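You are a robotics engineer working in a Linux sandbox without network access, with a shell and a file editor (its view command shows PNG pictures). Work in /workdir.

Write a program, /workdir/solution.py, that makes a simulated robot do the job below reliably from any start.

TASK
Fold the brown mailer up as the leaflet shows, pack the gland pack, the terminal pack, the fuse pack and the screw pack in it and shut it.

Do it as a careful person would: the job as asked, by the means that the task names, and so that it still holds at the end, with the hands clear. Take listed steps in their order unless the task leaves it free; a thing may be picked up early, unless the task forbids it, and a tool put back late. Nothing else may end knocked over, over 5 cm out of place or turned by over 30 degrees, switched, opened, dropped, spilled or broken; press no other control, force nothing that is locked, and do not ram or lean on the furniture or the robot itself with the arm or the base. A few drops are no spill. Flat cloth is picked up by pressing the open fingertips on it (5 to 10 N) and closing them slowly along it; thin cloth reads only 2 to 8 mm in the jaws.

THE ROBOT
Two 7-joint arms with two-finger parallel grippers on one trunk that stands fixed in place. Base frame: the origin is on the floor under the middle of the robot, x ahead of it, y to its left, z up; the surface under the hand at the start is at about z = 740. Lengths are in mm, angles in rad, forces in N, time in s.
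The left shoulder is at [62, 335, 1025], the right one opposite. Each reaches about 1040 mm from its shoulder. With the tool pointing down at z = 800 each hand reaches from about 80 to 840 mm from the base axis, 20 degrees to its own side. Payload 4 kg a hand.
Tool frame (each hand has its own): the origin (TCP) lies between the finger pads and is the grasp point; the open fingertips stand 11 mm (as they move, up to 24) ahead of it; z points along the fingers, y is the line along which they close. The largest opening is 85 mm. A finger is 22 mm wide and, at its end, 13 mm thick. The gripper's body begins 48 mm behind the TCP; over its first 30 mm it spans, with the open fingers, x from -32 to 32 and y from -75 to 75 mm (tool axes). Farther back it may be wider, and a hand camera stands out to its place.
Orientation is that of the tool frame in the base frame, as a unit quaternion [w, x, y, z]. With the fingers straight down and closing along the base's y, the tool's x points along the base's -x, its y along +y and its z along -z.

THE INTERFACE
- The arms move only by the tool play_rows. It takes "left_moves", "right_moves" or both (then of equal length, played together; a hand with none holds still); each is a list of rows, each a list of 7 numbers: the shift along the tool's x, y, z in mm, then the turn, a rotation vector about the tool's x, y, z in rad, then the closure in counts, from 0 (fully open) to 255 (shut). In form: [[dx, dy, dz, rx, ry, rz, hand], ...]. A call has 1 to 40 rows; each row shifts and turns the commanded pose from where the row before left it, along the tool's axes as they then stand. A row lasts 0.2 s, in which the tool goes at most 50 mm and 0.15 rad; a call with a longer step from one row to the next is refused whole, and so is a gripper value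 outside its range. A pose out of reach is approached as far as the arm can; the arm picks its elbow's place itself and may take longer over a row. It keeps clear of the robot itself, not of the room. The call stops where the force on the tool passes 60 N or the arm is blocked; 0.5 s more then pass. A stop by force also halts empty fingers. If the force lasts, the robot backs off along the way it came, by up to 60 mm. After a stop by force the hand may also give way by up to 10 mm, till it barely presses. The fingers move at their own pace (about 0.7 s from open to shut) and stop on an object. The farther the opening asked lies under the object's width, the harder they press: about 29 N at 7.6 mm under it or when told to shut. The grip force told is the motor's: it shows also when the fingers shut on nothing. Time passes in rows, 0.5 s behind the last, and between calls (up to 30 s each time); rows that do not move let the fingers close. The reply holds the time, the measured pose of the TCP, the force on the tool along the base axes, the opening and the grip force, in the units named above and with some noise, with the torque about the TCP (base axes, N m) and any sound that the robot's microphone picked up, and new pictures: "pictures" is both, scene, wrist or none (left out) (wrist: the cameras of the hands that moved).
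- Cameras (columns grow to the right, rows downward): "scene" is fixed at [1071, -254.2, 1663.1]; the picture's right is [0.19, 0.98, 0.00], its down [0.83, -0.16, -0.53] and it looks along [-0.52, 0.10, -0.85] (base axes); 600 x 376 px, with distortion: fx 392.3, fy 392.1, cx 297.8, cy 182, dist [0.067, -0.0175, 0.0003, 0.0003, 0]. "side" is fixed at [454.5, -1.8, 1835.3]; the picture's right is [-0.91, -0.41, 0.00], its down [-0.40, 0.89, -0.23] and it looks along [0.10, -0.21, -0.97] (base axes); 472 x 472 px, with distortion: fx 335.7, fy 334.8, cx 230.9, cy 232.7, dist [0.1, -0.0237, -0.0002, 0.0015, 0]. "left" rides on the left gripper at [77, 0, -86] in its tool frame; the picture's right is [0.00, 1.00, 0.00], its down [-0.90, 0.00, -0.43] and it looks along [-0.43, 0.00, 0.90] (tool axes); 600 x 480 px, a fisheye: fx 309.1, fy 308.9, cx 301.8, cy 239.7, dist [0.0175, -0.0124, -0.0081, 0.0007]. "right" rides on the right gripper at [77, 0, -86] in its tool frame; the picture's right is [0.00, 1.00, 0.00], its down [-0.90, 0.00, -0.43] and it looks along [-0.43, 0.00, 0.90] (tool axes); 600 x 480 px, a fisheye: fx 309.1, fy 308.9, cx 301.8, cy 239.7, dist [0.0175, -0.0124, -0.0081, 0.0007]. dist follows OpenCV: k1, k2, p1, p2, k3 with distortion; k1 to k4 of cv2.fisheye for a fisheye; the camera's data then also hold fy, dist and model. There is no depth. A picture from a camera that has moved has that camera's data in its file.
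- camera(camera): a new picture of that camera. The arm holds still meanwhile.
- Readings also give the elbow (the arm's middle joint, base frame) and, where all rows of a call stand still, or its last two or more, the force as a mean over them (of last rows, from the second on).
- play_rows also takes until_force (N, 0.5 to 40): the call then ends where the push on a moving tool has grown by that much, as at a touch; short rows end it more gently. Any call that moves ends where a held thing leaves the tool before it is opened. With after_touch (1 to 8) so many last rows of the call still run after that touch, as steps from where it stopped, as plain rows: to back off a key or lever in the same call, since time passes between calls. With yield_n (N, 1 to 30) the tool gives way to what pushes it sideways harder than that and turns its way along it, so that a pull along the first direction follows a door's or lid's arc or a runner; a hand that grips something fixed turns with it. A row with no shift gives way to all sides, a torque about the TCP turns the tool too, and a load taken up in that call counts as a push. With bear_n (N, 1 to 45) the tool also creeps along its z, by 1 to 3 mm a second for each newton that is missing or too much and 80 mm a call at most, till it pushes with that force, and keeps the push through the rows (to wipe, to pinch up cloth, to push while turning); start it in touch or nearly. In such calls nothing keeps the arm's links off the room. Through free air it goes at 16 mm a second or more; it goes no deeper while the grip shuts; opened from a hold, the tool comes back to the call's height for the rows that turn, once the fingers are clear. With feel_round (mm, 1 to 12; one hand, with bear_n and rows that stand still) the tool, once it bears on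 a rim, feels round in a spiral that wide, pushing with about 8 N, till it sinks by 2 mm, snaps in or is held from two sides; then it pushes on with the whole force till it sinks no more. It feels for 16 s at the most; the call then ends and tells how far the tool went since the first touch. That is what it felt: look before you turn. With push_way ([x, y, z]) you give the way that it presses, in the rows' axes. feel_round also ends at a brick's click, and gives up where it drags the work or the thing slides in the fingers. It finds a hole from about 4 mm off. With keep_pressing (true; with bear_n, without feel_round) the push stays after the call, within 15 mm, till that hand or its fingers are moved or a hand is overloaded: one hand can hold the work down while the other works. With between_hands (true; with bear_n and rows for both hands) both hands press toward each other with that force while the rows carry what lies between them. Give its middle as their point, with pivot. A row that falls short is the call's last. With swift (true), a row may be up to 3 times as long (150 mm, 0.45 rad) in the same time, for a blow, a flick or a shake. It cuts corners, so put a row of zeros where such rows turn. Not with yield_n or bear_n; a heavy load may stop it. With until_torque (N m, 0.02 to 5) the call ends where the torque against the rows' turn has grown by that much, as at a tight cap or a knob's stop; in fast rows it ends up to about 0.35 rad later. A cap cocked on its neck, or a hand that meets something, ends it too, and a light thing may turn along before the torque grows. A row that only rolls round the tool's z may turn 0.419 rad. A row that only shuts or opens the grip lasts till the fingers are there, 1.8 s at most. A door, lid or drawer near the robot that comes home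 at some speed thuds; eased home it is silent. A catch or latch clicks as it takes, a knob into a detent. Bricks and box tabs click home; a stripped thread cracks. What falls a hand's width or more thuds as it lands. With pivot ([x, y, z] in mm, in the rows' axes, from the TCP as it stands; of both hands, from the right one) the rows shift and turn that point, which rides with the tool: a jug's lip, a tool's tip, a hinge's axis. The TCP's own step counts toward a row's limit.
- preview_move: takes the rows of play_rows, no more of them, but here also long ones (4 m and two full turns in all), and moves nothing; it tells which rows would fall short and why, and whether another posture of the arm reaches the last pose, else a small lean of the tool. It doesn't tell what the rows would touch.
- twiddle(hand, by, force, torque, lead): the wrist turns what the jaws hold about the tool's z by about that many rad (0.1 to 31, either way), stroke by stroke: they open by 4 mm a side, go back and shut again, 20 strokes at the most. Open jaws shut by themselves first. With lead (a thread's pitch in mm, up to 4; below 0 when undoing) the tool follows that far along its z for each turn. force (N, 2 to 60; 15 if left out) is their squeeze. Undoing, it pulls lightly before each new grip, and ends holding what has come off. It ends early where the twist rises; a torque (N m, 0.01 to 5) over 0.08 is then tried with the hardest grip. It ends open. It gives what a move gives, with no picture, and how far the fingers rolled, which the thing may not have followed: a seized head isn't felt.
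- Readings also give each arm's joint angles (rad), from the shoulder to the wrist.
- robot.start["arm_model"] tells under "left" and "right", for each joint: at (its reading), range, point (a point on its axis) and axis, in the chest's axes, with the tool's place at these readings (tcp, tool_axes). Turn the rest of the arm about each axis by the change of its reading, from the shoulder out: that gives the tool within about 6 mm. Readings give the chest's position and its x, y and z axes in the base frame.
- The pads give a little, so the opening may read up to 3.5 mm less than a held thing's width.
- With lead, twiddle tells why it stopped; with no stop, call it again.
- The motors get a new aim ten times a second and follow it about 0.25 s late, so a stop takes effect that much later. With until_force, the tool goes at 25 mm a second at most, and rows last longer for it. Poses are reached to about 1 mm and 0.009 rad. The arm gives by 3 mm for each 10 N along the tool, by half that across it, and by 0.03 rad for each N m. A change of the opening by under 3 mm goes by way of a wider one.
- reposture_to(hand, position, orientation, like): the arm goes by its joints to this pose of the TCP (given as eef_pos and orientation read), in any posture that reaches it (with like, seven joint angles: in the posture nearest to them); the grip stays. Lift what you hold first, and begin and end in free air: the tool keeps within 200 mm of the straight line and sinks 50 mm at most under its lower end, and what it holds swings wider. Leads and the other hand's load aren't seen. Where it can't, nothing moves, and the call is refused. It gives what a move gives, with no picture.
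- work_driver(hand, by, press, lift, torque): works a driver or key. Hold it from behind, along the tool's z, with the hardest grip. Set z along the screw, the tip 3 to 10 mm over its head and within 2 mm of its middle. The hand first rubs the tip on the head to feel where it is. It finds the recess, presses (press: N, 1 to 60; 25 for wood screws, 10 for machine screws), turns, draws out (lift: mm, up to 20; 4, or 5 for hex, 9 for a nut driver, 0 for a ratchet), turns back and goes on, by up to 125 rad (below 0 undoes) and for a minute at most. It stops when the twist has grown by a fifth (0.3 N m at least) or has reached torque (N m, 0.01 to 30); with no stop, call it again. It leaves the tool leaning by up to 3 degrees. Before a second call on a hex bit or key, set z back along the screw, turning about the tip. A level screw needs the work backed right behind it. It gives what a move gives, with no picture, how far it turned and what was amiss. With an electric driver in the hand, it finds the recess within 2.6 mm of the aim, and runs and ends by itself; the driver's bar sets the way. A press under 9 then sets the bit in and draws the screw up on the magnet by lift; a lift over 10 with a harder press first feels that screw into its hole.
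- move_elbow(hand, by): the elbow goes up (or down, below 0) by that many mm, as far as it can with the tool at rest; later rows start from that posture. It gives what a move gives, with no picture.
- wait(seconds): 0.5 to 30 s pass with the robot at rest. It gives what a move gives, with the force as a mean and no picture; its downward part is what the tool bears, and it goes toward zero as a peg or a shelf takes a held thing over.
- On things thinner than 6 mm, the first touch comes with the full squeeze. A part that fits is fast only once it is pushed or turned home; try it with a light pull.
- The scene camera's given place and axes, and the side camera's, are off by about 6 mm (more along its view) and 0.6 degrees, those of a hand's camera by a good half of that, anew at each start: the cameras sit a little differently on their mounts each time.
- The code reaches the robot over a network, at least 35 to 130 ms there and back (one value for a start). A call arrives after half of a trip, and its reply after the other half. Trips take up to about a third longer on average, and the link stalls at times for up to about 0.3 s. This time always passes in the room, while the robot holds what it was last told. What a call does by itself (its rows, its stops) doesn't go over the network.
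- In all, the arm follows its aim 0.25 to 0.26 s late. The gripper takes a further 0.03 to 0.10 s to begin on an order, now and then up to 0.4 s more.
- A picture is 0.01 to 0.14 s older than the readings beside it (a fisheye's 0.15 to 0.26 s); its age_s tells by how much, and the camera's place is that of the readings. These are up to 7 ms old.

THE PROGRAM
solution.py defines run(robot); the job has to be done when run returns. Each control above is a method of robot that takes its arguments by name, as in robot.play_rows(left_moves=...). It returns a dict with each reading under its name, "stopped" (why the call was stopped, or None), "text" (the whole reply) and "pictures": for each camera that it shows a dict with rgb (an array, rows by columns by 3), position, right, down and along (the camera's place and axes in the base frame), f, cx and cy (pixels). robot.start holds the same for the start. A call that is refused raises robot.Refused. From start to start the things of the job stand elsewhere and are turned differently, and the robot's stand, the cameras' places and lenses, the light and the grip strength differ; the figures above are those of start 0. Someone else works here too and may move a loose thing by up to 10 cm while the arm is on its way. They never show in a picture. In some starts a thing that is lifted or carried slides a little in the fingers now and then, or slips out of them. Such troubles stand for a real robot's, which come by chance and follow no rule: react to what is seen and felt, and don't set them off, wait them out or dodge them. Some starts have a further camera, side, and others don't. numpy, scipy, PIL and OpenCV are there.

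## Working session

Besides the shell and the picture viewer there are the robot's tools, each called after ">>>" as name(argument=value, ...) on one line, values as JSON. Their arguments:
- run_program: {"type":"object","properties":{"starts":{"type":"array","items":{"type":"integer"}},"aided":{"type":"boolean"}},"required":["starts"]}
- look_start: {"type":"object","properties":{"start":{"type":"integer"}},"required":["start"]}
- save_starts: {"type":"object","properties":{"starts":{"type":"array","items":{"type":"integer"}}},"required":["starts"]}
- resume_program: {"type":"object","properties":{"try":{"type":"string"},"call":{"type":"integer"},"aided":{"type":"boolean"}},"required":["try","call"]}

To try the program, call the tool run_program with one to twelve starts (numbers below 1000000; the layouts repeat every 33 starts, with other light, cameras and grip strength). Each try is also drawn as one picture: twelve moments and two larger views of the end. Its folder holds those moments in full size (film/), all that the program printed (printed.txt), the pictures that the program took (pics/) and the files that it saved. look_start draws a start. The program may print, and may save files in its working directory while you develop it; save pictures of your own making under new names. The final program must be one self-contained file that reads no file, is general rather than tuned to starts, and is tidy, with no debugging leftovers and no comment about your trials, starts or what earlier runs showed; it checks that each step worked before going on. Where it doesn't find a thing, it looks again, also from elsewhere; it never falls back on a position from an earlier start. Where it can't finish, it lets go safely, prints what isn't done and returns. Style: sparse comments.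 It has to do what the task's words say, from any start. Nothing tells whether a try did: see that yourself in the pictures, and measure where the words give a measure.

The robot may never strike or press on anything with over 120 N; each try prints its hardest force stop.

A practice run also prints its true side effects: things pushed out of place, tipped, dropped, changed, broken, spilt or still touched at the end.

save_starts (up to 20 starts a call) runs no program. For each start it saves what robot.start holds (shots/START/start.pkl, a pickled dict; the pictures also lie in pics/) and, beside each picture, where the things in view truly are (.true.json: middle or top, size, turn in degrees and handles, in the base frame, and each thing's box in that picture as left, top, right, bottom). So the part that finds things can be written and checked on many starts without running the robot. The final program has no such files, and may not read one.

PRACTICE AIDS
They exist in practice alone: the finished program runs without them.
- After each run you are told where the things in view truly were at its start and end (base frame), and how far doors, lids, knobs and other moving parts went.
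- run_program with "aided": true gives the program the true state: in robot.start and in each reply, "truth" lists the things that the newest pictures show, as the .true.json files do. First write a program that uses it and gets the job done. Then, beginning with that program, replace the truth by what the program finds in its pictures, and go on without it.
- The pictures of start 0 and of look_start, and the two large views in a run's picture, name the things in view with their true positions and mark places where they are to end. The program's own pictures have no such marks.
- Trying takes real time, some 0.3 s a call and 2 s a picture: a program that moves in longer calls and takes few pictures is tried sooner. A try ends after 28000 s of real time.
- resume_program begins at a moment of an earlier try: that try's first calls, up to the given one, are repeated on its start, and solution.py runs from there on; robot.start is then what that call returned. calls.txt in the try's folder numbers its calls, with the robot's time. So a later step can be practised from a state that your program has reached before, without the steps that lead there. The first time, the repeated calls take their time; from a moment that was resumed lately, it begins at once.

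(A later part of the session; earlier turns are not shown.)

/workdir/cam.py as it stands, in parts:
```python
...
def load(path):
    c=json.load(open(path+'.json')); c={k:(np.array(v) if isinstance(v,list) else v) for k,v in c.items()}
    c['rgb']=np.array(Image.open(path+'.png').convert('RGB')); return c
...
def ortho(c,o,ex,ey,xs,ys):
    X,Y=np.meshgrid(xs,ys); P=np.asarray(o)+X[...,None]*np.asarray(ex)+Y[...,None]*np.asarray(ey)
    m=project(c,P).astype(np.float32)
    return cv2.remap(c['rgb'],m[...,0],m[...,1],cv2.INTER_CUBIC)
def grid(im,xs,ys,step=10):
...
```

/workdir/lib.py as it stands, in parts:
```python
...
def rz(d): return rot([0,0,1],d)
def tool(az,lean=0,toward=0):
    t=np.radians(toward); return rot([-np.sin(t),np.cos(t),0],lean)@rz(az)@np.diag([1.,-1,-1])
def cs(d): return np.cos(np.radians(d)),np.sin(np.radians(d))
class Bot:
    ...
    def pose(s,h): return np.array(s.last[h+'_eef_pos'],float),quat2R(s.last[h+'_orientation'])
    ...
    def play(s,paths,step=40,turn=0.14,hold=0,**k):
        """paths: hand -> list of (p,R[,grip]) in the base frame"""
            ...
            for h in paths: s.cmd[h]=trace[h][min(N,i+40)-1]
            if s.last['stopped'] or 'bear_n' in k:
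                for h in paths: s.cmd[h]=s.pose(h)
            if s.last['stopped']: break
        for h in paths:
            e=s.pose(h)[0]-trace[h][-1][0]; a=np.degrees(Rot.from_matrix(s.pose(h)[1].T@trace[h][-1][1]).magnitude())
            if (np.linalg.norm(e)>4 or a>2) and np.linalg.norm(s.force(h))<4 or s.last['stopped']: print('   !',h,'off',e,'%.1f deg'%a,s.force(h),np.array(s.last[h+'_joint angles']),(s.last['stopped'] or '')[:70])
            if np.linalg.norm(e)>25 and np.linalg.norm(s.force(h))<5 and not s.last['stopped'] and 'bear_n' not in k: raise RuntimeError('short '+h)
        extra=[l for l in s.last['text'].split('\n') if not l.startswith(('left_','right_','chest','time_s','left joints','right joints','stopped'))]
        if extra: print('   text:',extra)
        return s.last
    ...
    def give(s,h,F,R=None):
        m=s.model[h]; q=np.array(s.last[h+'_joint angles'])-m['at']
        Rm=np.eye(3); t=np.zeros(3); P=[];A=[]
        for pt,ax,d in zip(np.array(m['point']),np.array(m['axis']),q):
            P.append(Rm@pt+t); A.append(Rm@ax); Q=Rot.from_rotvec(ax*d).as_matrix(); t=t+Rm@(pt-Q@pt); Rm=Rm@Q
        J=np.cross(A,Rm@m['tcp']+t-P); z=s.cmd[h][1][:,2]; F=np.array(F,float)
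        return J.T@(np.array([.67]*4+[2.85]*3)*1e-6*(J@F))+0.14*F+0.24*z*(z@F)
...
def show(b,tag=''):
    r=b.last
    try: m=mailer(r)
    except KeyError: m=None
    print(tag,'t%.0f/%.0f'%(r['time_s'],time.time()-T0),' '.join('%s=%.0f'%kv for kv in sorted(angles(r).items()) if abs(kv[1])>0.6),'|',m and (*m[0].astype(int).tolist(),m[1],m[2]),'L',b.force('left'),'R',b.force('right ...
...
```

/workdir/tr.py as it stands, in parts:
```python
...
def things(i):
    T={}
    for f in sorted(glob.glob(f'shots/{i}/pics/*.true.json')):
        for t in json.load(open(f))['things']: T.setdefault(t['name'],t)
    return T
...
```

```bash
cd /workdir; cat tr.py cam.py kin.py; ls runs v start0/pics; python3 -c "
import tr,json
t=tr.things(26)
for k,v in t.items(): print(k, json.dumps(v)[:400])
"
```

```text
import json,pickle,glob,numpy as np
def things(i):
    T={}
    for f in sorted(glob.glob(f'shots/{i}/pics/*.true.json')):
        for t in json.load(open(f))['things']: T.setdefault(t['name'],t)
    return T
if __name__=='__main__':
    names=set()
    for i in range(33):
        T=things(i); names|=set(T)
        m=T['brown mailer']
        s=pickle.load(open(f'shots/{i}/start.pkl','rb'))
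        b=np.array(T['brown mailer back wall']['centre'])-m['centre'] if 'brown mailer back wall' in T else [0,0]
        print(i,m['centre'],m['size'],m['yaw'],'lid dir %.0f'%np.degrees(np.arctan2(b[1],b[0])),[ (n[0],T[n]['centre'][:2],T[n]['size'],T[n]['yaw']) if n in T else None for n in ['gland pack','terminal pack','fuse pack','screw pack']][:4], list(s['pictures']), s['chest position'])
    print(names)
import json,numpy as np,cv2
from PIL import Image
def load(path):
    c=json.load(open(path+'.json')); c={k:(np.array(v) if isinstance(v,list) else v) for k,v in c.items()}
    c['rgb']=np.array(Image.open(path+'.png').convert('RGB')); return c
def project(c,P):
    P=np.asarray(P,float)-c['position']
    x,y,z=P@c['right'],P@c['down'],P@c['along']
    k=c['dist']
    if c['model']=='fisheye':
        r=np.hypot(x,y)+1e-9; t=np.arctan2(r,z); t2=t*t
        s=t*(1+t2*(k[0]+t2*(k[1]+t2*(k[2]+t2*k[3]))))/r
        a,b=x*s,y*s
    else:
        x,y=x/z,y/z; r2=x*x+y*y; s=1+r2*(k[0]+r2*(k[1]+r2*k[4]))
        a=x*s+2*k[2]*x*y+k[3]*(r2+2*x*x); b=y*s+k[2]*(r2+2*y*y)+2*k[3]*x*y
    return np.stack([c['f']*a+c['cx'],c['fy']*b+c['cy']],-1)
def ortho(c,o,ex,ey,xs,ys):
    X,Y=np.meshgrid(xs,ys); P=np.asarray(o)+X[...,None]*np.asarray(ex)+Y[...,None]*np.asarray(ey)
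    m=project(c,P).astype(np.float32)
    return cv2.remap(c['rgb'],m[...,0],m[...,1],cv2.INTER_CUBIC)
def grid(im,xs,ys,step=10):
    im=im.copy(); o=im.copy()
    for v in range(int(np.ceil(min(xs)/step))*step,int(max(xs)),step):
        i=int(np.argmin(abs(xs-v))); cv2.line(o,(i,0),(i,im.shape[0]),(0,255,255) if v%50 else (255,0,0),1)
        if v%20==0: cv2.putText(im,str(v),(i-10,12),0,.4,(255,255,0)); cv2.putText(o,str(v),(i-10,12),0,.4,(255,255,0))
    for v in range(int(np.ceil(min(ys)/step))*step,int(max(ys)),step):
        i=int(np.argmin(abs(ys-v))); cv2.line(o,(0,i),(im.shape[1],i),(0,255,255) if v%50 else (255,0,0),1)
        if v%20==0: cv2.putText(im,str(v),(2,i+4),0,.4,(255,255,0)); cv2.putText(o,str(v),(2,i+4),0,.4,(255,255,0))
    return cv2.addWeighted(im,.75,o,.25,0)
import numpy as np,pickle
from scipy.spatial.transform import Rotation as Rot
np.set_printoptions(suppress=True,precision=2,linewidth=200)
S=pickle.load(open('/workdir/shots/0/start.pkl','rb'))
def rod(a,t):
    K=np.array([[0,-a[2],a[1]],[a[2],0,-a[0]],[-a[1],a[0],0]]); return np.eye(3)+np.sin(t)*K+(1-np.cos(t))*K@K
class Arm:
    def __init__(s,h,S=S):
        m=S['arm_model'][h]; s.at=np.array(m['at']); s.rng=np.array(m['range']); s.pt=np.array(m['point'])+[0,0,1024.7]
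        s.ax=np.array(m['axis']); s.ax/=np.linalg.norm(s.ax,axis=1)[:,None]; s.tcp=np.array(m['tcp'])+[0,0,1024.7]; s.R=np.array(m['tool_axes']).T
    def fk(s,q):
        R=np.eye(3); t=np.zeros(3); P=[];A=[]
        for i in range(7):
            P.append(R@s.pt[i]+t); A.append(R@s.ax[i]); Q=rod(s.ax[i],q[i]-s.at[i])
            t=t+R@(s.pt[i]-Q@s.pt[i]); R=R@Q
        return R@s.tcp+t,R@s.R,np.array(P),np.array(A)
    def ik(s,p,R,q,ref=None,it=60):
        q=np.array(q,float); mid=s.rng.mean(1); half=np.diff(s.rng,axis=1)[:,0]/2
        for k in range(it):
            p0,R0,P,A=s.fk(q); e=np.r_[(p-p0)/300,Rot.from_matrix(R@R0.T).as_rotvec()]
            J=np.vstack([np.cross(A,p0-P).T/300,A.T]); Ji=J.T@np.linalg.inv(J@J.T+1e-4*np.eye(6))
            g=-0.1*(q-ref) if ref is not None else 0*q
            g=g-0.3*((q-mid)/half)**9
            d=Ji@e+(np.eye(7)-Ji@J)@g*(k<it-8)
            q=np.clip(q+d*min(1,0.3/(abs(d).max()+1e-9)),s.rng[:,0],s.rng[:,1])
        return q,np.linalg.norm(e)
def tool(az,lean=0,toward=0):
    """x azimuth az (deg) when upright; the body then leans by `lean` toward azimuth `toward`"""
    a=np.radians(az); R=np.array([[np.cos(a),np.sin(a),0],[np.sin(a),-np.cos(a),0],[0,0,-1]])
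    t=np.radians(toward); return rod([-np.sin(t),np.cos(t),0],np.radians(lean))@R
if __name__=='__main__':
  for h in ('left','right'):
    A=Arm(h); sg=1 if h=='left' else -1
    print(h,np.linalg.norm(np.diff(np.vstack([A.pt,A.tcp]),axis=0),axis=1))
    for x in (350,500,650):
      for lean,tw in [(0,0),(30,90),(60,90),(80,90),(30,180),(60,180),(30,0),(60,0),(30,-90)]:
        q0=A.at.copy(); q0[6]=0
        q,e=A.ik(np.array([x,sg*80,790.]),tool(0,lean,tw*sg),q0,ref=q0)
        print(x,lean,tw,q,'%.3f'%e,A.fk(q)[2][3].round())
runs:
003_start0
004_start14
005_start14
006_start11
007_start26
008_start26
009_start26
010_start26
011_start26
012_start26
013_start26
014_start26

start0/pics:
000_left.json
000_left.png
000_right.json
000_right.png
000_scene.json
000_scene.png
000_side.json
000_side.png

v:
a.png
b.png
m_left.png
m_right.png
m_scene.png
m_side.png
brown mailer {"name": "brown mailer", "centre": [559.0, -3.0, 741.0], "size": [206.0, 128.0, 3.0], "yaw": -87.0, "tilt": 0, "foot_top_z": [740.0, 743.0], "box": [65, 170, 208, 272]}
gland pack {"name": "gland pack", "centre": [658.0, 256.0, 751.0], "size": [70.0, 44.0, 22.0], "yaw": 76.0, "tilt": 0, "foot_top_z": [740.0, 762.0], "box": [292, 271, 351, 315]}
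brown mailer inside {"name": "brown mailer inside", "top": [563.0, -3.0, 743.0], "size": [162.0, 101.0], "yaw": -87.0}
terminal pack {"name": "terminal pack", "centre": [720.0, -285.0, 750.0], "size": [68.0, 40.0, 20.0], "yaw": 37.0, "tilt": 0, "foot_top_z": [740.0, 760.0], "box": [21, 285, 56, 327]}
fuse pack {"name": "fuse pack", "centre": [457.0, 219.0, 749.0], "size": [56.0, 36.0, 18.0], "yaw": 143.0, "tilt": 0, "foot_top_z": [740.0, 758.0], "box": [263, 112, 319, 171]}
screw pack {"name": "screw pack", "centre": [498.0, -364.0, 749.0], "size": [50.0, 34.0, 18.0], "yaw": 169.0, "tilt": 0, "foot_top_z": [740.0, 758.0], "box": [-28, 183, -7, 218]}
brown mailer left inner wall {"name": "brown mailer left inner wall", "centre": [550.0, 201.0, 742.0], "handles": [[549.0, 224.0, 742.0]], "moves": "turns", "axis": [1.0, 0.04, 0.0], "pivot": [552.0, 170.0, 742.0], "now": 0.0, "shut_open": [90.0, 0.0], "box": [247, 169, 306, 262]}
brown mailer left wall top {"name": "brown mailer left wall top", "centre": [552.0, 167.0, 742.0], "moves": "turns", "axis": [1.0, 0.04, 0.0], "pivot": [552.0, 163.0, 742.0], "now": 0.0, "shut_open": [90.0, 0.0], "box": [241, 170, 259, 262]}
brown mailer left front ear {"name": "brown mailer left front ear", "centre": [459.0, 121.0, 742.0], "handles": [[462.0, 145.0, 742.0]], "moves": "turns", "axis": [1.0, 0.04, 0.0], "pivot": [459.0, 92.0, 742.0], "now": 0.0, "shut_open": [90.0, 0.0], "box": [178, 118, 237, 170]}
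brown mailer left outer wall {"name": "brown mailer left outer wall", "centre": [553.0, 132.0, 741.0], "moves": "turns", "axis": [1.0, 0.04, 0.0], "pivot": [555.0, 100.0, 741.0], "now": 0.0, "shut_open": [90.0, 0.0], "box": [190, 166, 255, 267]}
brown mailer right front ear {"name": "brown mailer right front ear", "centre": [471.0, -136.0, 742.0], "handles": [[476.0, -159.0, 742.0]], "moves": "turns", "axis": [-1.0, -0.04, 0.0], "pivot": [468.0, -107.0, 742.0], "now": -0.0, "shut_open": [90.0, 0.0], "box": [34, 146, 71, 192]}
brown mailer left back ear {"name": "brown mailer left back ear", "centre": [648.0, 129.0, 741.0], "handles": [[643.0, 153.0, 741.0]], "moves": "turns", "axis": [1.0, 0.04, 0.0], "pivot": [651.0, 101.0, 741.0], "now": 0.0, "shut_open": [90.0, 0.0], "box": [206, 265, 253, 302]}
brown mailer right wall top {"name": "brown mailer right wall top", "centre": [567.0, -173.0, 742.0], "moves": "turns", "axis": [-1.0, -0.04, 0.0], "pivot": [567.0, -169.0, 742.0], "now": 0.0, "shut_open": [90.0, 0.0], "box": [37, 193, 64, 266]}
brown mailer right outer wall {"name": "brown mailer right outer wall", "centre": [565.0, -138.0, 742.0], "moves": "turns", "axis": [-1.0, -0.04, 0.0], "pivot": [564.0, -106.0, 741.0], "now": 0.0, "shut_open": [90.0, 0.0], "box": [39, 186, 91, 270]}
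brown mailer right inner wall {"name": "brown mailer right inner wall", "centre": [568.0, -207.0, 742.0], "handles": [[569.0, -230.0, 742.0]], "moves": "turns", "axis": [-1.0, -0.04, 0.0], "pivot": [567.0, -176.0, 742.0], "now": 0.0, "shut_open": [90.0, 0.0], "box": [17, 193, 61, 266]}
brown mailer front wall {"name": "brown mailer front wall", "centre": [464.0, -7.0, 742.0], "moves": "turns", "axis": [-0.04, 1.0, 0.0], "pivot": [495.0, -6.0, 742.0], "now": 0.0, "shut_open": [90.0, 0.0], "box": [54, 119, 192, 191]}
```

View /workdir/start0/pics/000_scene.png

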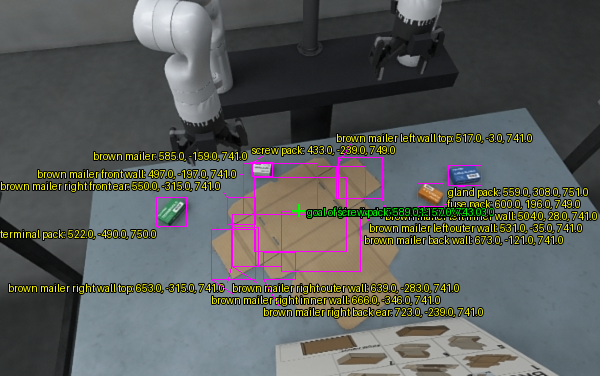

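```bash
cd /workdir; ls runs/003_start0/pics runs/004_start14/pics pics; cat runs/014_start26/calls.txt | cut -c1-200; cat runs/014_start26/printed.txt | cut -c1-220
```

```text
pics:

runs/003_start0/pics:
000_left.json
000_left.png
000_right.json
000_right.png
000_scene.json
000_scene.png
000_side.json
000_side.png
002_right.json
002_right.png
003_right.json
003_right.png
005_right.json
005_right.png
006_right.json
006_right.png
008_right.json
008_right.png
009_right.json
009_right.png
010_right.json
010_right.png

runs/004_start14/pics:
000_left.json
000_left.png
000_right.json
000_right.png
000_scene.json
000_scene.png
000_side.json
000_side.png
1 13.8 s reposture_to
2 22.6 s reposture_to
3 23.8 s play_rows
4 25.5 s play_rows
5 27.2 s play_rows
6 28.6 s play_rows
7 31.1 s play_rows
8 32.9 s play_rows
9 34.2 s play_rows
10 36.4 s play_rows
11 39.0 s play_rows
12 39.9 s play_rows
13 40.9 s play_rows
14 42.7 s play_rows
15 44.5 s play_rows
16 47.0 s play_rows
17 48.8 s play_rows
18 50.6 s play_rows
19 52.4 s play_rows
20 55.5 s play_rows
21 57.3 s play_rows
22 59.1 s play_rows
23 60.8 s play_rows
24 64.0 s play_rows
25 65.8 s play_rows
26 67.5 s play_rows
27 69.3 s play_rows
28 71.1 s play_rows
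29 79.6 s wait
push t34/33 F=4 | (559, -3, 741, -87.0, 0) L [ 0.4  2.7 32.3] R [-8.7 -0.3  6.1]
      L [-32.2  12.1  28.5] R [ -24.6 -126.    -0.2]
lift t36/38 F=28 | (560, -3, 741, -88.0, 0) L [ 0.   1.8 31.8] R [-13.8  -2.1   2.6]
      L [-32.2  12.6  28.5] R [ -24.8 -118.5   25.4]
rel t39/41 F=8 | (560, -3, 741, -88.0, 0) L [-0.1  2.7 32. ] R [ 0.2  0.2 -0.1]
in t40/43 F=6 | (560, -3, 741, -88.0, 0) L [ 0.5  2.2 32.2] R [-8.5 -2.  -0.1]
   ! right off [-27.   -2.  -28.5] 0.8 deg [ 1.3 -0.3  1.3] [ 0.8  0.7  0.3  1.8 -0.3  0.7 -0.3] stopped in row 3 (left hand): the force on the tool passed its limit a
   text: ['stops so far: 1, the hardest at 60 N']
top60 t41/45 F=9 | (564, -3, 741, -86.0, 0) L [0.5 0.4 1.8] R [ 1.3 -0.3  1.3]
   text: ['stops so far: 1, the hardest at 60 N']
  back50 t43/47 F=9 | (564, -3, 741, -86.0, 0) L [-0.   0.2  2.9] R [-0.2  0.1 -0. ]
   text: ['stops so far: 1, the hardest at 60 N']
  back35 t44/49 F=9 | (564, -3, 741, -86.0, 0) L [-0.2  0.1  2.8] R [-0.2 -0.1 -0.1]
   text: ['stops so far: 1, the hardest at 60 N']
top90 t47/52 F=9 | (564, -3, 741, -86.0, 0) L [-0.1 -0.1  2.7] R [ 0.   0.2 -0.1]
   text: ['stops so far: 1, the hardest at 60 N']
  back80 t49/54 F=9 | (564, -3, 741, -86.0, 0) L [-0.1  0.3  2.7] R [-0.1  0.   0. ]
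   text: ['stops so far: 1, the hardest at 60 N']
  back65 t51/56 F=9 | (564, -3, 741, -86.0, 0) L [-0.1 -0.5  2.8] R [ 0.1 -0.1 -0.1]
   text: ['stops so far: 1, the hardest at 60 N']
  back35 t52/58 F=9 | (564, -3, 741, -86.0, 0) L [-0.  -0.1  2.7] R [-0.  -0.2 -0.3]
   text: ['stops so far: 1, the hardest at 60 N']
top120 t56/62 F=9 | (564, -3, 741, -86.0, 0) L [-0.  -0.1  2.8] R [ 0.  -0.2  0.3]
   text: ['stops so far: 1, the hardest at 60 N']
  back110 t57/64 F=9 | (564, -3, 741, -86.0, 0) L [ 0.  -0.   3.1] R [-0.2  0.1  0.4]
   text: ['stops so far: 1, the hardest at 60 N']
  back95 t59/66 F=9 | (564, -3, 741, -86.0, 0) L [ 0.  -0.2  2.9] R [-0.2  0.1  0.2]
   text: ['stops so far: 1, the hardest at 60 N']
  back65 t61/69 F=9 | (564, -3, 741, -86.0, 0) L [0.  0.1 2.8] R [0.1 0.3 0. ]
   text: ['stops so far: 1, the hardest at 60 N']
top150 t64/73 F=9 | (564, -3, 741, -86.0, 0) L [ 0.  -0.1  2.8] R [ 0.2  0.1 -0.1]
   text: ['stops so far: 1, the hardest at 60 N']
  back140 t66/74 F=9 | (564, -3, 741, -86.0, 0) L [-0.2  0.1  3.2] R [ 0.  -0.2  0. ]
   text: ['stops so far: 1, the hardest at 60 N']
  back125 t68/77 F=9 | (564, -3, 741, -86.0, 0) L [ 0.1 -0.3  3.2] R [ 0.  -0.4  0. ]
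   text: ['stops so far: 1, the hardest at 60 N']
  back95 t69/79 F=9 | (564, -3, 741, -86.0, 0) L [ 0.1 -0.3  3.2] R [-0.1 -0.2  0.2]
   text: ['stops so far: 1, the hardest at 60 N']
away t71/82 F=9 | (564, -3, 741, -86.0, 0) L [-0.1 -0.3  3.2] R [-0.3  0.2 -0.3]
8s t80/92 F=9 | (564, -3, 741, -86.0, 0) L [ 0.1 -0.2  3.1] R [ 0.1 -0.  -0. ]
```

```bash
cd /workdir; sed -i "s/'right joints','stopped'))/'right joints','stopped','stops so far'))/" lib.py
cat > e1.py <<'E'
def run(robot):
    b=Bot(robot)
    c=np.array([559,-3,740.]); Q=rz(-87)
    W=lambda u,v,z: c+Q@[u,v,z]
    def tip(p,R,off=(0,0,24)): return W(*p)-Q@R@np.array(off), Q@R
    RR=tool(90); E=(11,0,24); U=-25
    def pos(): print('      R',Q.T@(b.pose('right')[0]-c)+[0,11,-24])
    def edge(a,F,dz=0):
        co,si=cs(a); return tip((U,-64-63.3*co,-0.5+63*si+dz),RR,E)[0]-b.give('right',Q@(F*np.array([0,-co,si])+np.array([0,-si,-co])*min(3,a/3))),Q@RR
    b.cmd['right']=edge(40,4,-12)
    def arc(a):
        co,si=cs(a)
        if a<=90: return tip((U,-64-63*co-1.5*si,1.5+63*si-12),RR,E)
        r=52; return tip((U,-64-r*co-1.5*si,1.5+r*si-1.5*co),RR,E)
    b.play({'right':[arc(a) for a in (45,50,55,60,65)]},hold=3); show(b,'65'); pos()
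    U=45
    b.play({'right':[arc(65)]},hold=3,step=15); show(b,'65'); pos()
    a0=70
    for top in (95,120,150):
        b.play({'right':[arc(a) for a in range(a0,top+1,5)]},hold=3); show(b,'top%d'%top); pos()
        for back in (15,30,50):
            b.play({'right':[arc(a) for a in range(top-back+10,top-back-1,-5)]},hold=3); show(b,'  back%d'%(top-back)); a0=(top-back)//10*10
    b.play({'right':[arc(a) for a in (80,60,45)]},hold=3); show(b,'away')
    b.last=robot.wait(seconds=8); show(b,'8s')
E
cat lib.py e1.py > solution.py
```

```text
(no output)
```

>>> resume_program(try="014_start26", call=10, aided=true)

```text
start 26: the program ran to its end; ended at 79 s after 16 calls; force stops 0; side effects: kit box is still touched; picture: runs/015_start26/film.png
truly, at the start (base frame, mm): brown mailer middle [559.0, -3.0, 741.0], turned -87.0 degrees; gland pack middle [658.0, 256.0, 751.0], turned 76.0 degrees; brown mailer inside top [563.0, -3.0, 743.0], turned -87.0 degrees; terminal pack middle [720.0, -285.0, 750.0], turned 37.0 degrees; fuse pack middle [457.0, 219.0, 749.0], turned 143.0 degrees; screw pack middle [498.0, -364.0, 749.0], turned 169.0 degrees; brown mailer left inner wall middle [550.0, 201.0, 742.0], turned to 0.0 degrees (shut 90.0, open 0.0); brown mailer left wall top middle [552.0, 167.0, 742.0], turned to 0.0 degrees (shut 90.0, open 0.0); brown mailer left front ear middle [459.0, 121.0, 742.0], turned to 0.0 degrees (shut 90.0, open 0.0); brown mailer left outer wall middle [553.0, 132.0, 741.0], turned to 0.0 degrees (shut 90.0, open 0.0); brown mailer right front ear middle [471.0, -136.0, 742.0], turned to -0.0 degrees (shut 90.0, open 0.0); brown mailer left back ear middle [648.0, 129.0, 741.0], turned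 to 0.0 degrees (shut 90.0, open 0.0); brown mailer right wall top middle [567.0, -173.0, 742.0], turned to 0.0 degrees (shut 90.0, open 0.0); brown mailer right outer wall middle [565.0, -138.0, 742.0], turned to 0.0 degrees (shut 90.0, open 0.0); brown mailer right inner wall middle [568.0, -207.0, 742.0], turned to 0.0 degrees (shut 90.0, open 0.0); brown mailer front wall middle [464.0, -7.0, 742.0], turned to 0.0 degrees (shut 90.0, open 0.0)
truly, at the end (base frame, mm): brown mailer middle [562.0, -4.0, 741.0], turned -87.0 degrees; gland pack middle [658.0, 256.0, 751.0], turned 76.0 degrees; brown mailer inside top [566.0, -3.0, 743.0], turned -87.0 degrees; terminal pack middle [720.0, -285.0, 750.0], turned 37.0 degrees; fuse pack middle [457.0, 219.0, 749.0], turned 143.0 degrees; screw pack middle [498.0, -364.0, 749.0], turned 169.0 degrees; brown mailer front wall middle [489.0, -8.0, 772.0], turned to 74.1 degrees (shut 90.0, open 0.0); brown mailer back wall middle [657.0, 2.0, 741.0], turned to 0.0 degrees (shut 90.0, open 0.0); brown mailer right front ear middle [497.0, -136.0, 771.0], turned to -0.0 degrees (shut 90.0, open 0.0); brown mailer left outer wall middle [554.0, 131.0, 742.0], turned to 0.0 degrees (shut 90.0, open 0.0); brown mailer left front ear middle [482.0, 120.0, 771.0], turned to -0.0 degrees (shut 90.0, open 0.0); brown mailer left back ear middle [648.0, 130.0, 742.0], turned to 0.0 degrees (shut 90.0, open 0.0); brown mailer left wall top middle [552.0, 166.0, 742.0], turned to -0.0 degrees (shut 90.0, open 0.0); brown mailer right outer wall middle [570.0, -138.0, 742.0], turned to 0.1 degrees (shut 90.0, open 0.0); brown mailer left inner wall middle [549.0, 200.0, 742.0], turned to -0.0 degrees (shut 90.0, open 0.0); brown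 mailer lid middle [751.0, 8.0, 742.0], turned to -0.0 degrees (shut 90.0, open 0.0)
truly, parts that move: brown mailer left inner wall turns from 90 (shut) to 0 (open) degrees: 0 at the start, 0 to 0 on the way, -0 at the end; brown mailer left wall top turns from 90 (shut) to 0 (open) degrees: 0 at the start, 0 to 0 on the way, -0 at the end; brown mailer left front ear turns from 90 (shut) to 0 (open) degrees: 0 at the start, 0 to 0 on the way, -0 at the end; brown mailer left outer wall turns from 90 (shut) to 0 (open) degrees: 0 at the start, 0 to 0 on the way, 0 at the end; brown mailer right front ear turns from 90 (shut) to 0 (open) degrees: -0 at the start, -0 to -0 on the way, -0 at the end; brown mailer left back ear turns from 90 (shut) to 0 (open) degrees: 0 at the start, 0 to 0 on the way, 0 at the end; brown mailer right wall top turns from 90 (shut) to 0 (open) degrees: 0 at the start, 0 to 0 on the way, -0 at the end; brown mailer right outer wall turns from 90 (shut) to 0 (open) degrees: 0 at the start, 0 to 0.1 on the way, 0.1 at the end
65 t38/18 F=60 | (560, -3, 741, -88.0, 0) L [ 0.3  2.7 32.1] R [-6.   0.1  3. ]
      R [-24.7 -95.1  46.7]
65 t41/24 F=61 | (561, -4, 741, -87.0, 0) L [ 1.1  2.1 32.3] R [-3.8  1.1 -0.2]
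      R [ 45.5 -94.1  45.4]
top95 t43/30 F=90 | (561, -4, 741, -87.0, 0) L [ 0.9  1.9 32.1] R [-3.5 -0.5  0.1]
      R [ 45.6 -63.5  52. ]
  back80 t45/33 F=78 | (561, -4, 741, -87.0, 0) L [ 0.9  2.  31.7] R [-2.  -0.6 -0.3]
  back65 t47/36 F=64 | (561, -4, 741, -87.0, 0) L [ 0.3  2.1 32.2] R [-1.1  0.6 -0.4]
  back45 t48/39 F=45 | (561, -4, 741, -87.0, 0) L [ 0.7  2.1 32.2] R [ 0.  -0.2 -0.1]
top120 t53/48 F=118 | (561, -4, 741, -87.0, 0) L [ 0.7  1.8 31.8] R [-3.5  1.2  1.3]
      R [ 45.6 -39.8  47.3]
  back105 t55/52 F=103 | (561, -4, 741, -87.0, 0) L [ 1.1  2.1 32.1] R [-2.3 -0.1  1.2]
  back90 t57/56 F=89 | (561, -4, 741, -87.0, 0) L [ 1.   1.9 32. ] R [-1.4  0.   0.5]
  back70 t59/59 F=69 | (561, -4, 741, -87.0, 0) L [ 0.6  1.9 32. ] R [-0.5 -0.1  0.3]
top150 t64/68 F=134 | (562, -4, 741, -87.0, 0) L [ 4.8  2.4 30.4] R [-20.1  -6.2  23.2]
      R [ 45.4 -26.3  38.7]
  back135 t65/72 F=132 | (562, -3, 741, -87.0, 0) L [ 5.   2.5 32. ] R [-3.7 -0.9  4.4]
  back120 t67/75 F=117 | (562, -4, 741, -87.0, 0) L [ 1.7  3.2 31.9] R [-1.5  0.3  1.8]
  back100 t69/78 F=96 | (562, -4, 741, -87.0, 0) L [ 1.5  3.  31.8] R [-1.6  0.2 -0. ]
away t71/81 F=74 | (562, -4, 741, -87.0, 0) L [ 1.6  3.2 32.1] R [-0.1 -0.2 -0.1]
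8s t79/92 F=74 | (562, -4, 741, -87.0, 0) L [ 1.5  3.  32. ] R [ 0.  0. -0.]
```

```bash
cd /workdir
python3 -c "
import tr,numpy as np
for i in range(33):
    T=tr.things(i); m=T['brown mailer']
    print(i,m['centre'][:2],m['yaw'],[(n[0],*[int(x) for x in T[n]['centre'][:2]]) for n in ['gland pack','fuse pack','terminal pack','screw pack'] if n in T],[(k,v['centre'][:2],v.get('yaw')) for k,v in T.items() if 'leaf' in k])
"
```

```text
0 [585.0, -159.0] -67.0 [('g', 559, 308), ('f', 600, 196), ('t', 522, -490), ('s', 433, -239)] []
1 [579.0, -134.0] 13.0 [('g', 462, 239), ('f', 423, 353), ('t', 451, -379), ('s', 493, -502)] []
2 [541.0, -36.0] -50.0 [('g', 467, 319), ('f', 311, 215), ('t', 358, -182), ('s', 524, -334)] []
3 [646.0, 28.0] 69.0 [('g', 510, 339), ('f', 432, 310), ('t', 452, -148), ('s', 481, -269)] []
4 [447.0, -103.0] -80.0 [('g', 641, 131), ('f', 430, 293), ('t', 382, -388), ('s', 456, -466)] []
5 [401.0, 80.0] -132.0 [('g', 339, 385), ('f', 608, 317), ('t', 413, -201), ('s', 324, -257)] []
6 [611.0, 115.0] -126.0 [('g', 426, 230), ('f', 439, 482), ('t', 630, -135), ('s', 445, -126)] []
7 [611.0, 54.0] -167.0 [('g', 623, 310), ('f', 467, 366), ('t', 722, -318), ('s', 492, -277)] []
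8 [496.0, 71.0] -30.0 [('g', 365, 359), ('f', 286, 269), ('t', 297, -158), ('s', 324, -265)] []
9 [628.0, -124.0] 1.0 [('g', 591, 229), ('f', 401, 215), ('t', 682, -316), ('s', 423, -269)] []
10 [531.0, 24.0] -125.0 [('g', 375, 332), ('f', 391, 203), ('t', 415, -233), ('s', 544, -428)] []
11 [353.0, -39.0] -86.0 [('g', 514, 294), ('f', 317, 282), ('t', 503, -305), ('s', 300, -326)] []
12 [388.0, 57.0] -110.0 [('g', 621, 342), ('f', 446, 399), ('t', 609, -407), ('s', 591, -272)] []
13 [675.0, 100.0] 97.0 [('g', 732, 377), ('f', 528, 341), ('t', 564, -339), ('s', 600, -181)] []
14 [437.0, -38.0] -96.0 [('g', 496, 247), ('f', 529, 384), ('t', 546, -385), ('s', 570, -290)] []
15 [584.0, -179.0] 39.0 [('g', 524, 319), ('f', 686, 201), ('t', 451, -450), ('s', 563, -421)] []
16 [599.0, -20.0] 4.0 [('g', 636, 352), ('f', 436, 231), ('t', 600, -247), ('s', 569, -397)] []
17 [562.0, -2.0] -53.0 [('g', 401, 307), ('f', 494, 343), ('t', 396, -143), ('s', 502, -322)] []
18 [500.0, -7.0] 18.0 [('g', 507, 345), ('f', 477, 480), ('t', 372, -362), ('s', 580, -378)] []
19 [617.0, 48.0] -171.0 [('g', 437, 203), ('f', 479, 381), ('t', 394, -380), ('s', 378, -232)] []
20 [437.0, -33.0] -69.0 [('g', 513, 200), ('f', 315, 366), ('t', 401, -300), ('s', 636, -440)] []
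21 [487.0, 82.0] -56.0 [('g', 460, 370), ('f', 561, 390), ('t', 675, -175), ('s', 429, -153)] []
22 [423.0, 16.0] -110.0 [('g', 342, 359), ('f', 624, 241), ('t', 543, -368), ('s', 328, -343)] []
23 [520.0, -58.0] -71.0 [('g', 565, 323), ('f', 510, 239), ('t', 465, -302), ('s', 619, -413)] []
24 [421.0, 114.0] -113.0 [('g', 644, 291), ('f', 363, 377), ('t', 488, -200), ('s', 406, -235)] []
25 [541.0, -91.0] 130.0 [('g', 456, 442), ('f', 513, 212), ('t', 706, -339), ('s', 516, -394)] []
26 [559.0, -3.0] -87.0 [('g', 658, 256), ('f', 457, 219), ('t', 720, -285), ('s', 498, -364)] []
27 [547.0, -57.0] -90.0 [('g', 604, 294), ('f', 445, 258), ('t', 488, -362), ('s', 406, -283)] []
28 [580.0, -213.0] -112.0 [('g', 395, 201), ('f', 465, 38), ('t', 368, -247), ('s', 345, -162)] []
29 [459.0, -112.0] -116.0 [('g', 624, 220), ('f', 514, 272), ('t', 470, -451), ('s', 376, -399)] []
30 [580.0, -104.0] -107.0 [('g', 351, 262), ('f', 495, 255), ('t', 586, -457), ('s', 395, 32)] []
31 [574.0, 14.0] -127.0 [('g', 589, 244), ('f', 479, 359), ('t', 640, -319), ('s', 403, -239)] []
32 [607.0, -107.0] 144.0 [('g', 526, 218), ('f', 655, 141), ('t', 755, -335), ('s', 709, -462)] []
```

```bash
cd /workdir; python3 -c "
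import pickle,numpy as np
np.set_printoptions(suppress=True,precision=2,linewidth=200)
for i in range(0,33,2):
    s=pickle.load(open(f'shots/{i}/start.pkl','rb'))
    print(i,np.array(s['left_eef_pos']).round(),np.array(s['left_joint angles']),np.array(s['right_eef_pos']).round(),np.array(s['right_joint angles']),s['left_orientation'][1:3],np.array(s['pictures']['scene']['position']).round())
print(s.keys())
"
```

```text
0 [ 451.   90. 1065.] [ 0.3   0.39 -0.38  1.34  0.14  1.44  2.47] [ 556. -336.  999.] [ 0.51  0.59  0.91  1.4  -0.46  1.37 -2.74] [0.0, 1.0] [1071. -254. 1663.]
2 [515. 174. 994.] [-0.26  0.67 -1.07  1.42  0.59  1.39  2.32] [ 484. -248. 1038.] [-0.56  0.63 -1.32  1.49  0.61  1.49  2.38] [-0.001, 1.0] [ 867. -405. 1568.]
4 [538.  76. 998.] [ 0.02  0.8  -1.04  1.17  0.67  1.51  2.2 ] [ 556. -467. 1008.] [ 0.21  0.61  0.88  1.31 -0.46  1.43 -2.5 ] [0.0, 1.0] [1187. -413. 1452.]
6 [ 462.  286. 1068.] [-0.65  0.42 -1.13  1.5   0.38  1.46  2.65] [ 456.  -60. 1023.] [ 0.43  0.44 -0.26  1.38  0.12  1.33  2.45] [0.0, 1.0] [ 276.  872. 1487.]
8 [ 517.  386. 1052.] [ 0.49  0.48  1.    1.41 -0.4   1.47 -2.65] [ 443. -124. 1056.] [ 0.04  0.38 -0.67  1.44  0.24  1.4   2.43] [0.0, 1.0] [ 206. -682. 1439.]
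10 [518. 165. 976.] [-0.09  0.59 -0.74  1.44  0.4   1.27  2.46] [ 430. -163. 1067.] [-0.14  0.32 -0.77  1.5   0.22  1.41  2.5 ] [0.0, 1.0] [1070.    9. 1647.]
12 [ 492.  230. 1011.] [-0.49  0.67 -1.27  1.51  0.64  1.43  2.34] [ 523. -149. 1010.] [ 0.    0.56 -0.64  1.33  0.33  1.36  2.51] [0.0, 1.0] [1042.  160. 1642.]
14 [ 500.  213. 1029.] [-0.25  0.48 -0.81  1.44  0.35  1.37  2.57] [ 479. -257.  998.] [-0.45  0.48 -0.93  1.61  0.4   1.26  2.59] [0.0, 1.0] [ 155. -695. 1376.]
16 [489. 237. 983.] [-0.43  0.56 -1.01  1.59  0.49  1.26  2.47] [ 476. -262. 1063.] [-0.62  0.58 -1.33  1.46  0.56  1.53  2.44] [0.0, 1.0] [ 986. -633. 1517.]
18 [494. 226. 993.] [-0.22  0.46 -0.68  1.55  0.3   1.24  2.63] [ 513. -180.  977.] [-0.17  0.58 -0.81  1.48  0.43  1.26  2.45] [0.0, 1.0] [1172.  -20. 1598.]
20 [ 508.  191. 1016.] [-0.28  0.59 -1.    1.42  0.5   1.4   2.42] [ 498. -219.  991.] [-0.32  0.54 -0.9   1.53  0.43  1.28  2.5 ] [0.0, 1.0] [ 387.  963. 1717.]
22 [ 440.  132. 1050.] [ 0.15  0.33 -0.46  1.48  0.15  1.36  2.52] [ 505. -201. 1044.] [-0.24  0.51 -0.86  1.37  0.38  1.43  2.53] [0.0, 1.0] [ 964.  430. 1605.]
24 [ 480.  374. 1037.] [ 0.71  0.48  1.27  1.58 -0.47  1.43 -2.55] [ 520. -159. 1030.] [-0.05  0.54 -0.71  1.31  0.35  1.41  2.51] [0.0, 1.0] [  38. 1318. 1905.]
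26 [ 492.  231. 1005.] [-0.39  0.53 -0.96  1.53  0.44  1.31  2.51] [ 430. -163. 1056.] [-0.14  0.33 -0.78  1.53  0.23  1.38  2.49] [0.0, 1.0] [ 399. -635. 1570.]
28 [ 539.   68. 1079.] [ 0.33  0.62 -0.39  0.94  0.22  1.63  2.51] [ 456. -296. 1034.] [-0.78  0.67 -1.51  1.61  0.67  1.51  2.37] [0.0, 1.0] [  313. -1130.  1729.]
30 [ 519.  162. 1029.] [ 0.07  0.49 -0.46  1.33  0.21  1.38  2.62] [ 465. -281. 1070.] [-0.7   0.57 -1.4   1.48  0.56  1.55  2.47] [0.0, 1.0] [ 927. -485. 1645.]
32 [527. 132. 993.] [ 0.04  0.59 -0.62  1.33  0.34  1.33  2.47] [ 496. -384. 1014.] [ 0.69  0.63  1.4   1.58 -0.62  1.46 -2.4 ] [-0.001, 1.0] [ 595.  594. 1435.]
dict_keys(['stopped', 'text', 'time_s', 'left_eef_pos', 'left_orientation', 'left_contact_force', 'left_wrist_torque', 'left_opening', 'left_grasp_force', 'left_joint angles', 'left_elbow', 'right_eef_pos', 'right_orientation', 'right_contact_force', 'right_wrist_torque', 'right_opening', 'right_grasp_force', 'right_joint angles', 'right_elbow', 'chest position', 'chest axes', 'pictures', 'arm_model'])
```

>>> look_start(start=13)

```text
time_s: 0.0
left_eef_pos: [524.7, 343.6, 1020.9]
left_orientation: [0.001, 0.0, 1.0, 0.0]
left_contact_force: [-1.0, -0.2, 0.3]
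left_wrist_torque: [0.01, 0.04, 0.02]
left_opening: 85.2
left_grasp_force: 0.0
left_joint angles: [0.522, 0.478, 0.874, 1.468, -0.368, 1.367, -2.772]
left_elbow: [234.8, 236.0, 1394.1]
right_eef_pos: [515.2, -173.5, 1027.2]
right_orientation: [0.001, 0.001, 1.0, 0.001]
right_contact_force: [0.1, 0.1, -0.2]
right_wrist_torque: [0.0, 0.03, 0.0]
right_opening: 85.1
right_grasp_force: 0.2
right_joint angles: [-0.148, 0.553, -0.824, 1.349, 0.401, 1.407, 2.478]
right_elbow: [275.8, -369.3, 1385.9]
chest position: [-0.1, 0.0, 1024.9]
chest axes: [[1.0, -0.0002, 0.0], [0.0002, 1.0, 0.0], [0.0, 0.0, 1.0]]
pictures: runs/016_start13/pics/000_scene.png, runs/016_start13/pics/000_right.png, runs/016_start13/pics/000_left.png, runs/016_start13/pics/000_side.png
```

View /workdir/runs/016_start13/pics/000_scene.png

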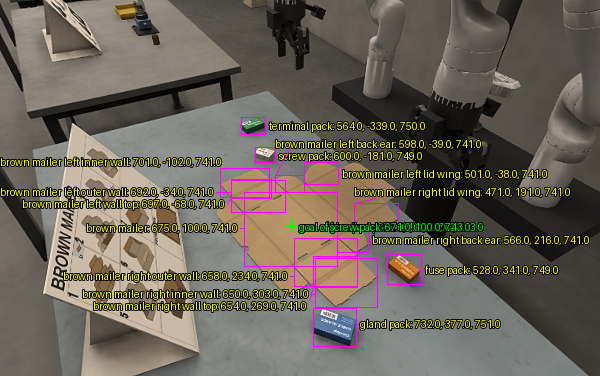

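View /workdir/runs/016_start13/pics/000_side.png

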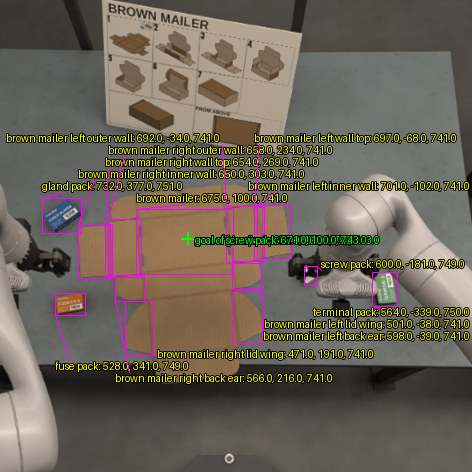

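```bash
cd /workdir; python3 -c "
import cam,numpy as np,cv2
from PIL import Image
xs=np.arange(-500,500,2.);ys=np.arange(1000,-100,-2.)
o=[]
for n in ('side','scene'):
    c=cam.load('shots/13/pics/000_'+n)
    o.append(cam.grid(cam.ortho(c,[0,0,740],[0,-1,0],[1,0,0],xs,ys),xs,ys,100))
Image.fromarray(np.hstack(o)).save('v/a.png')
"
```

```text
(no output)
```

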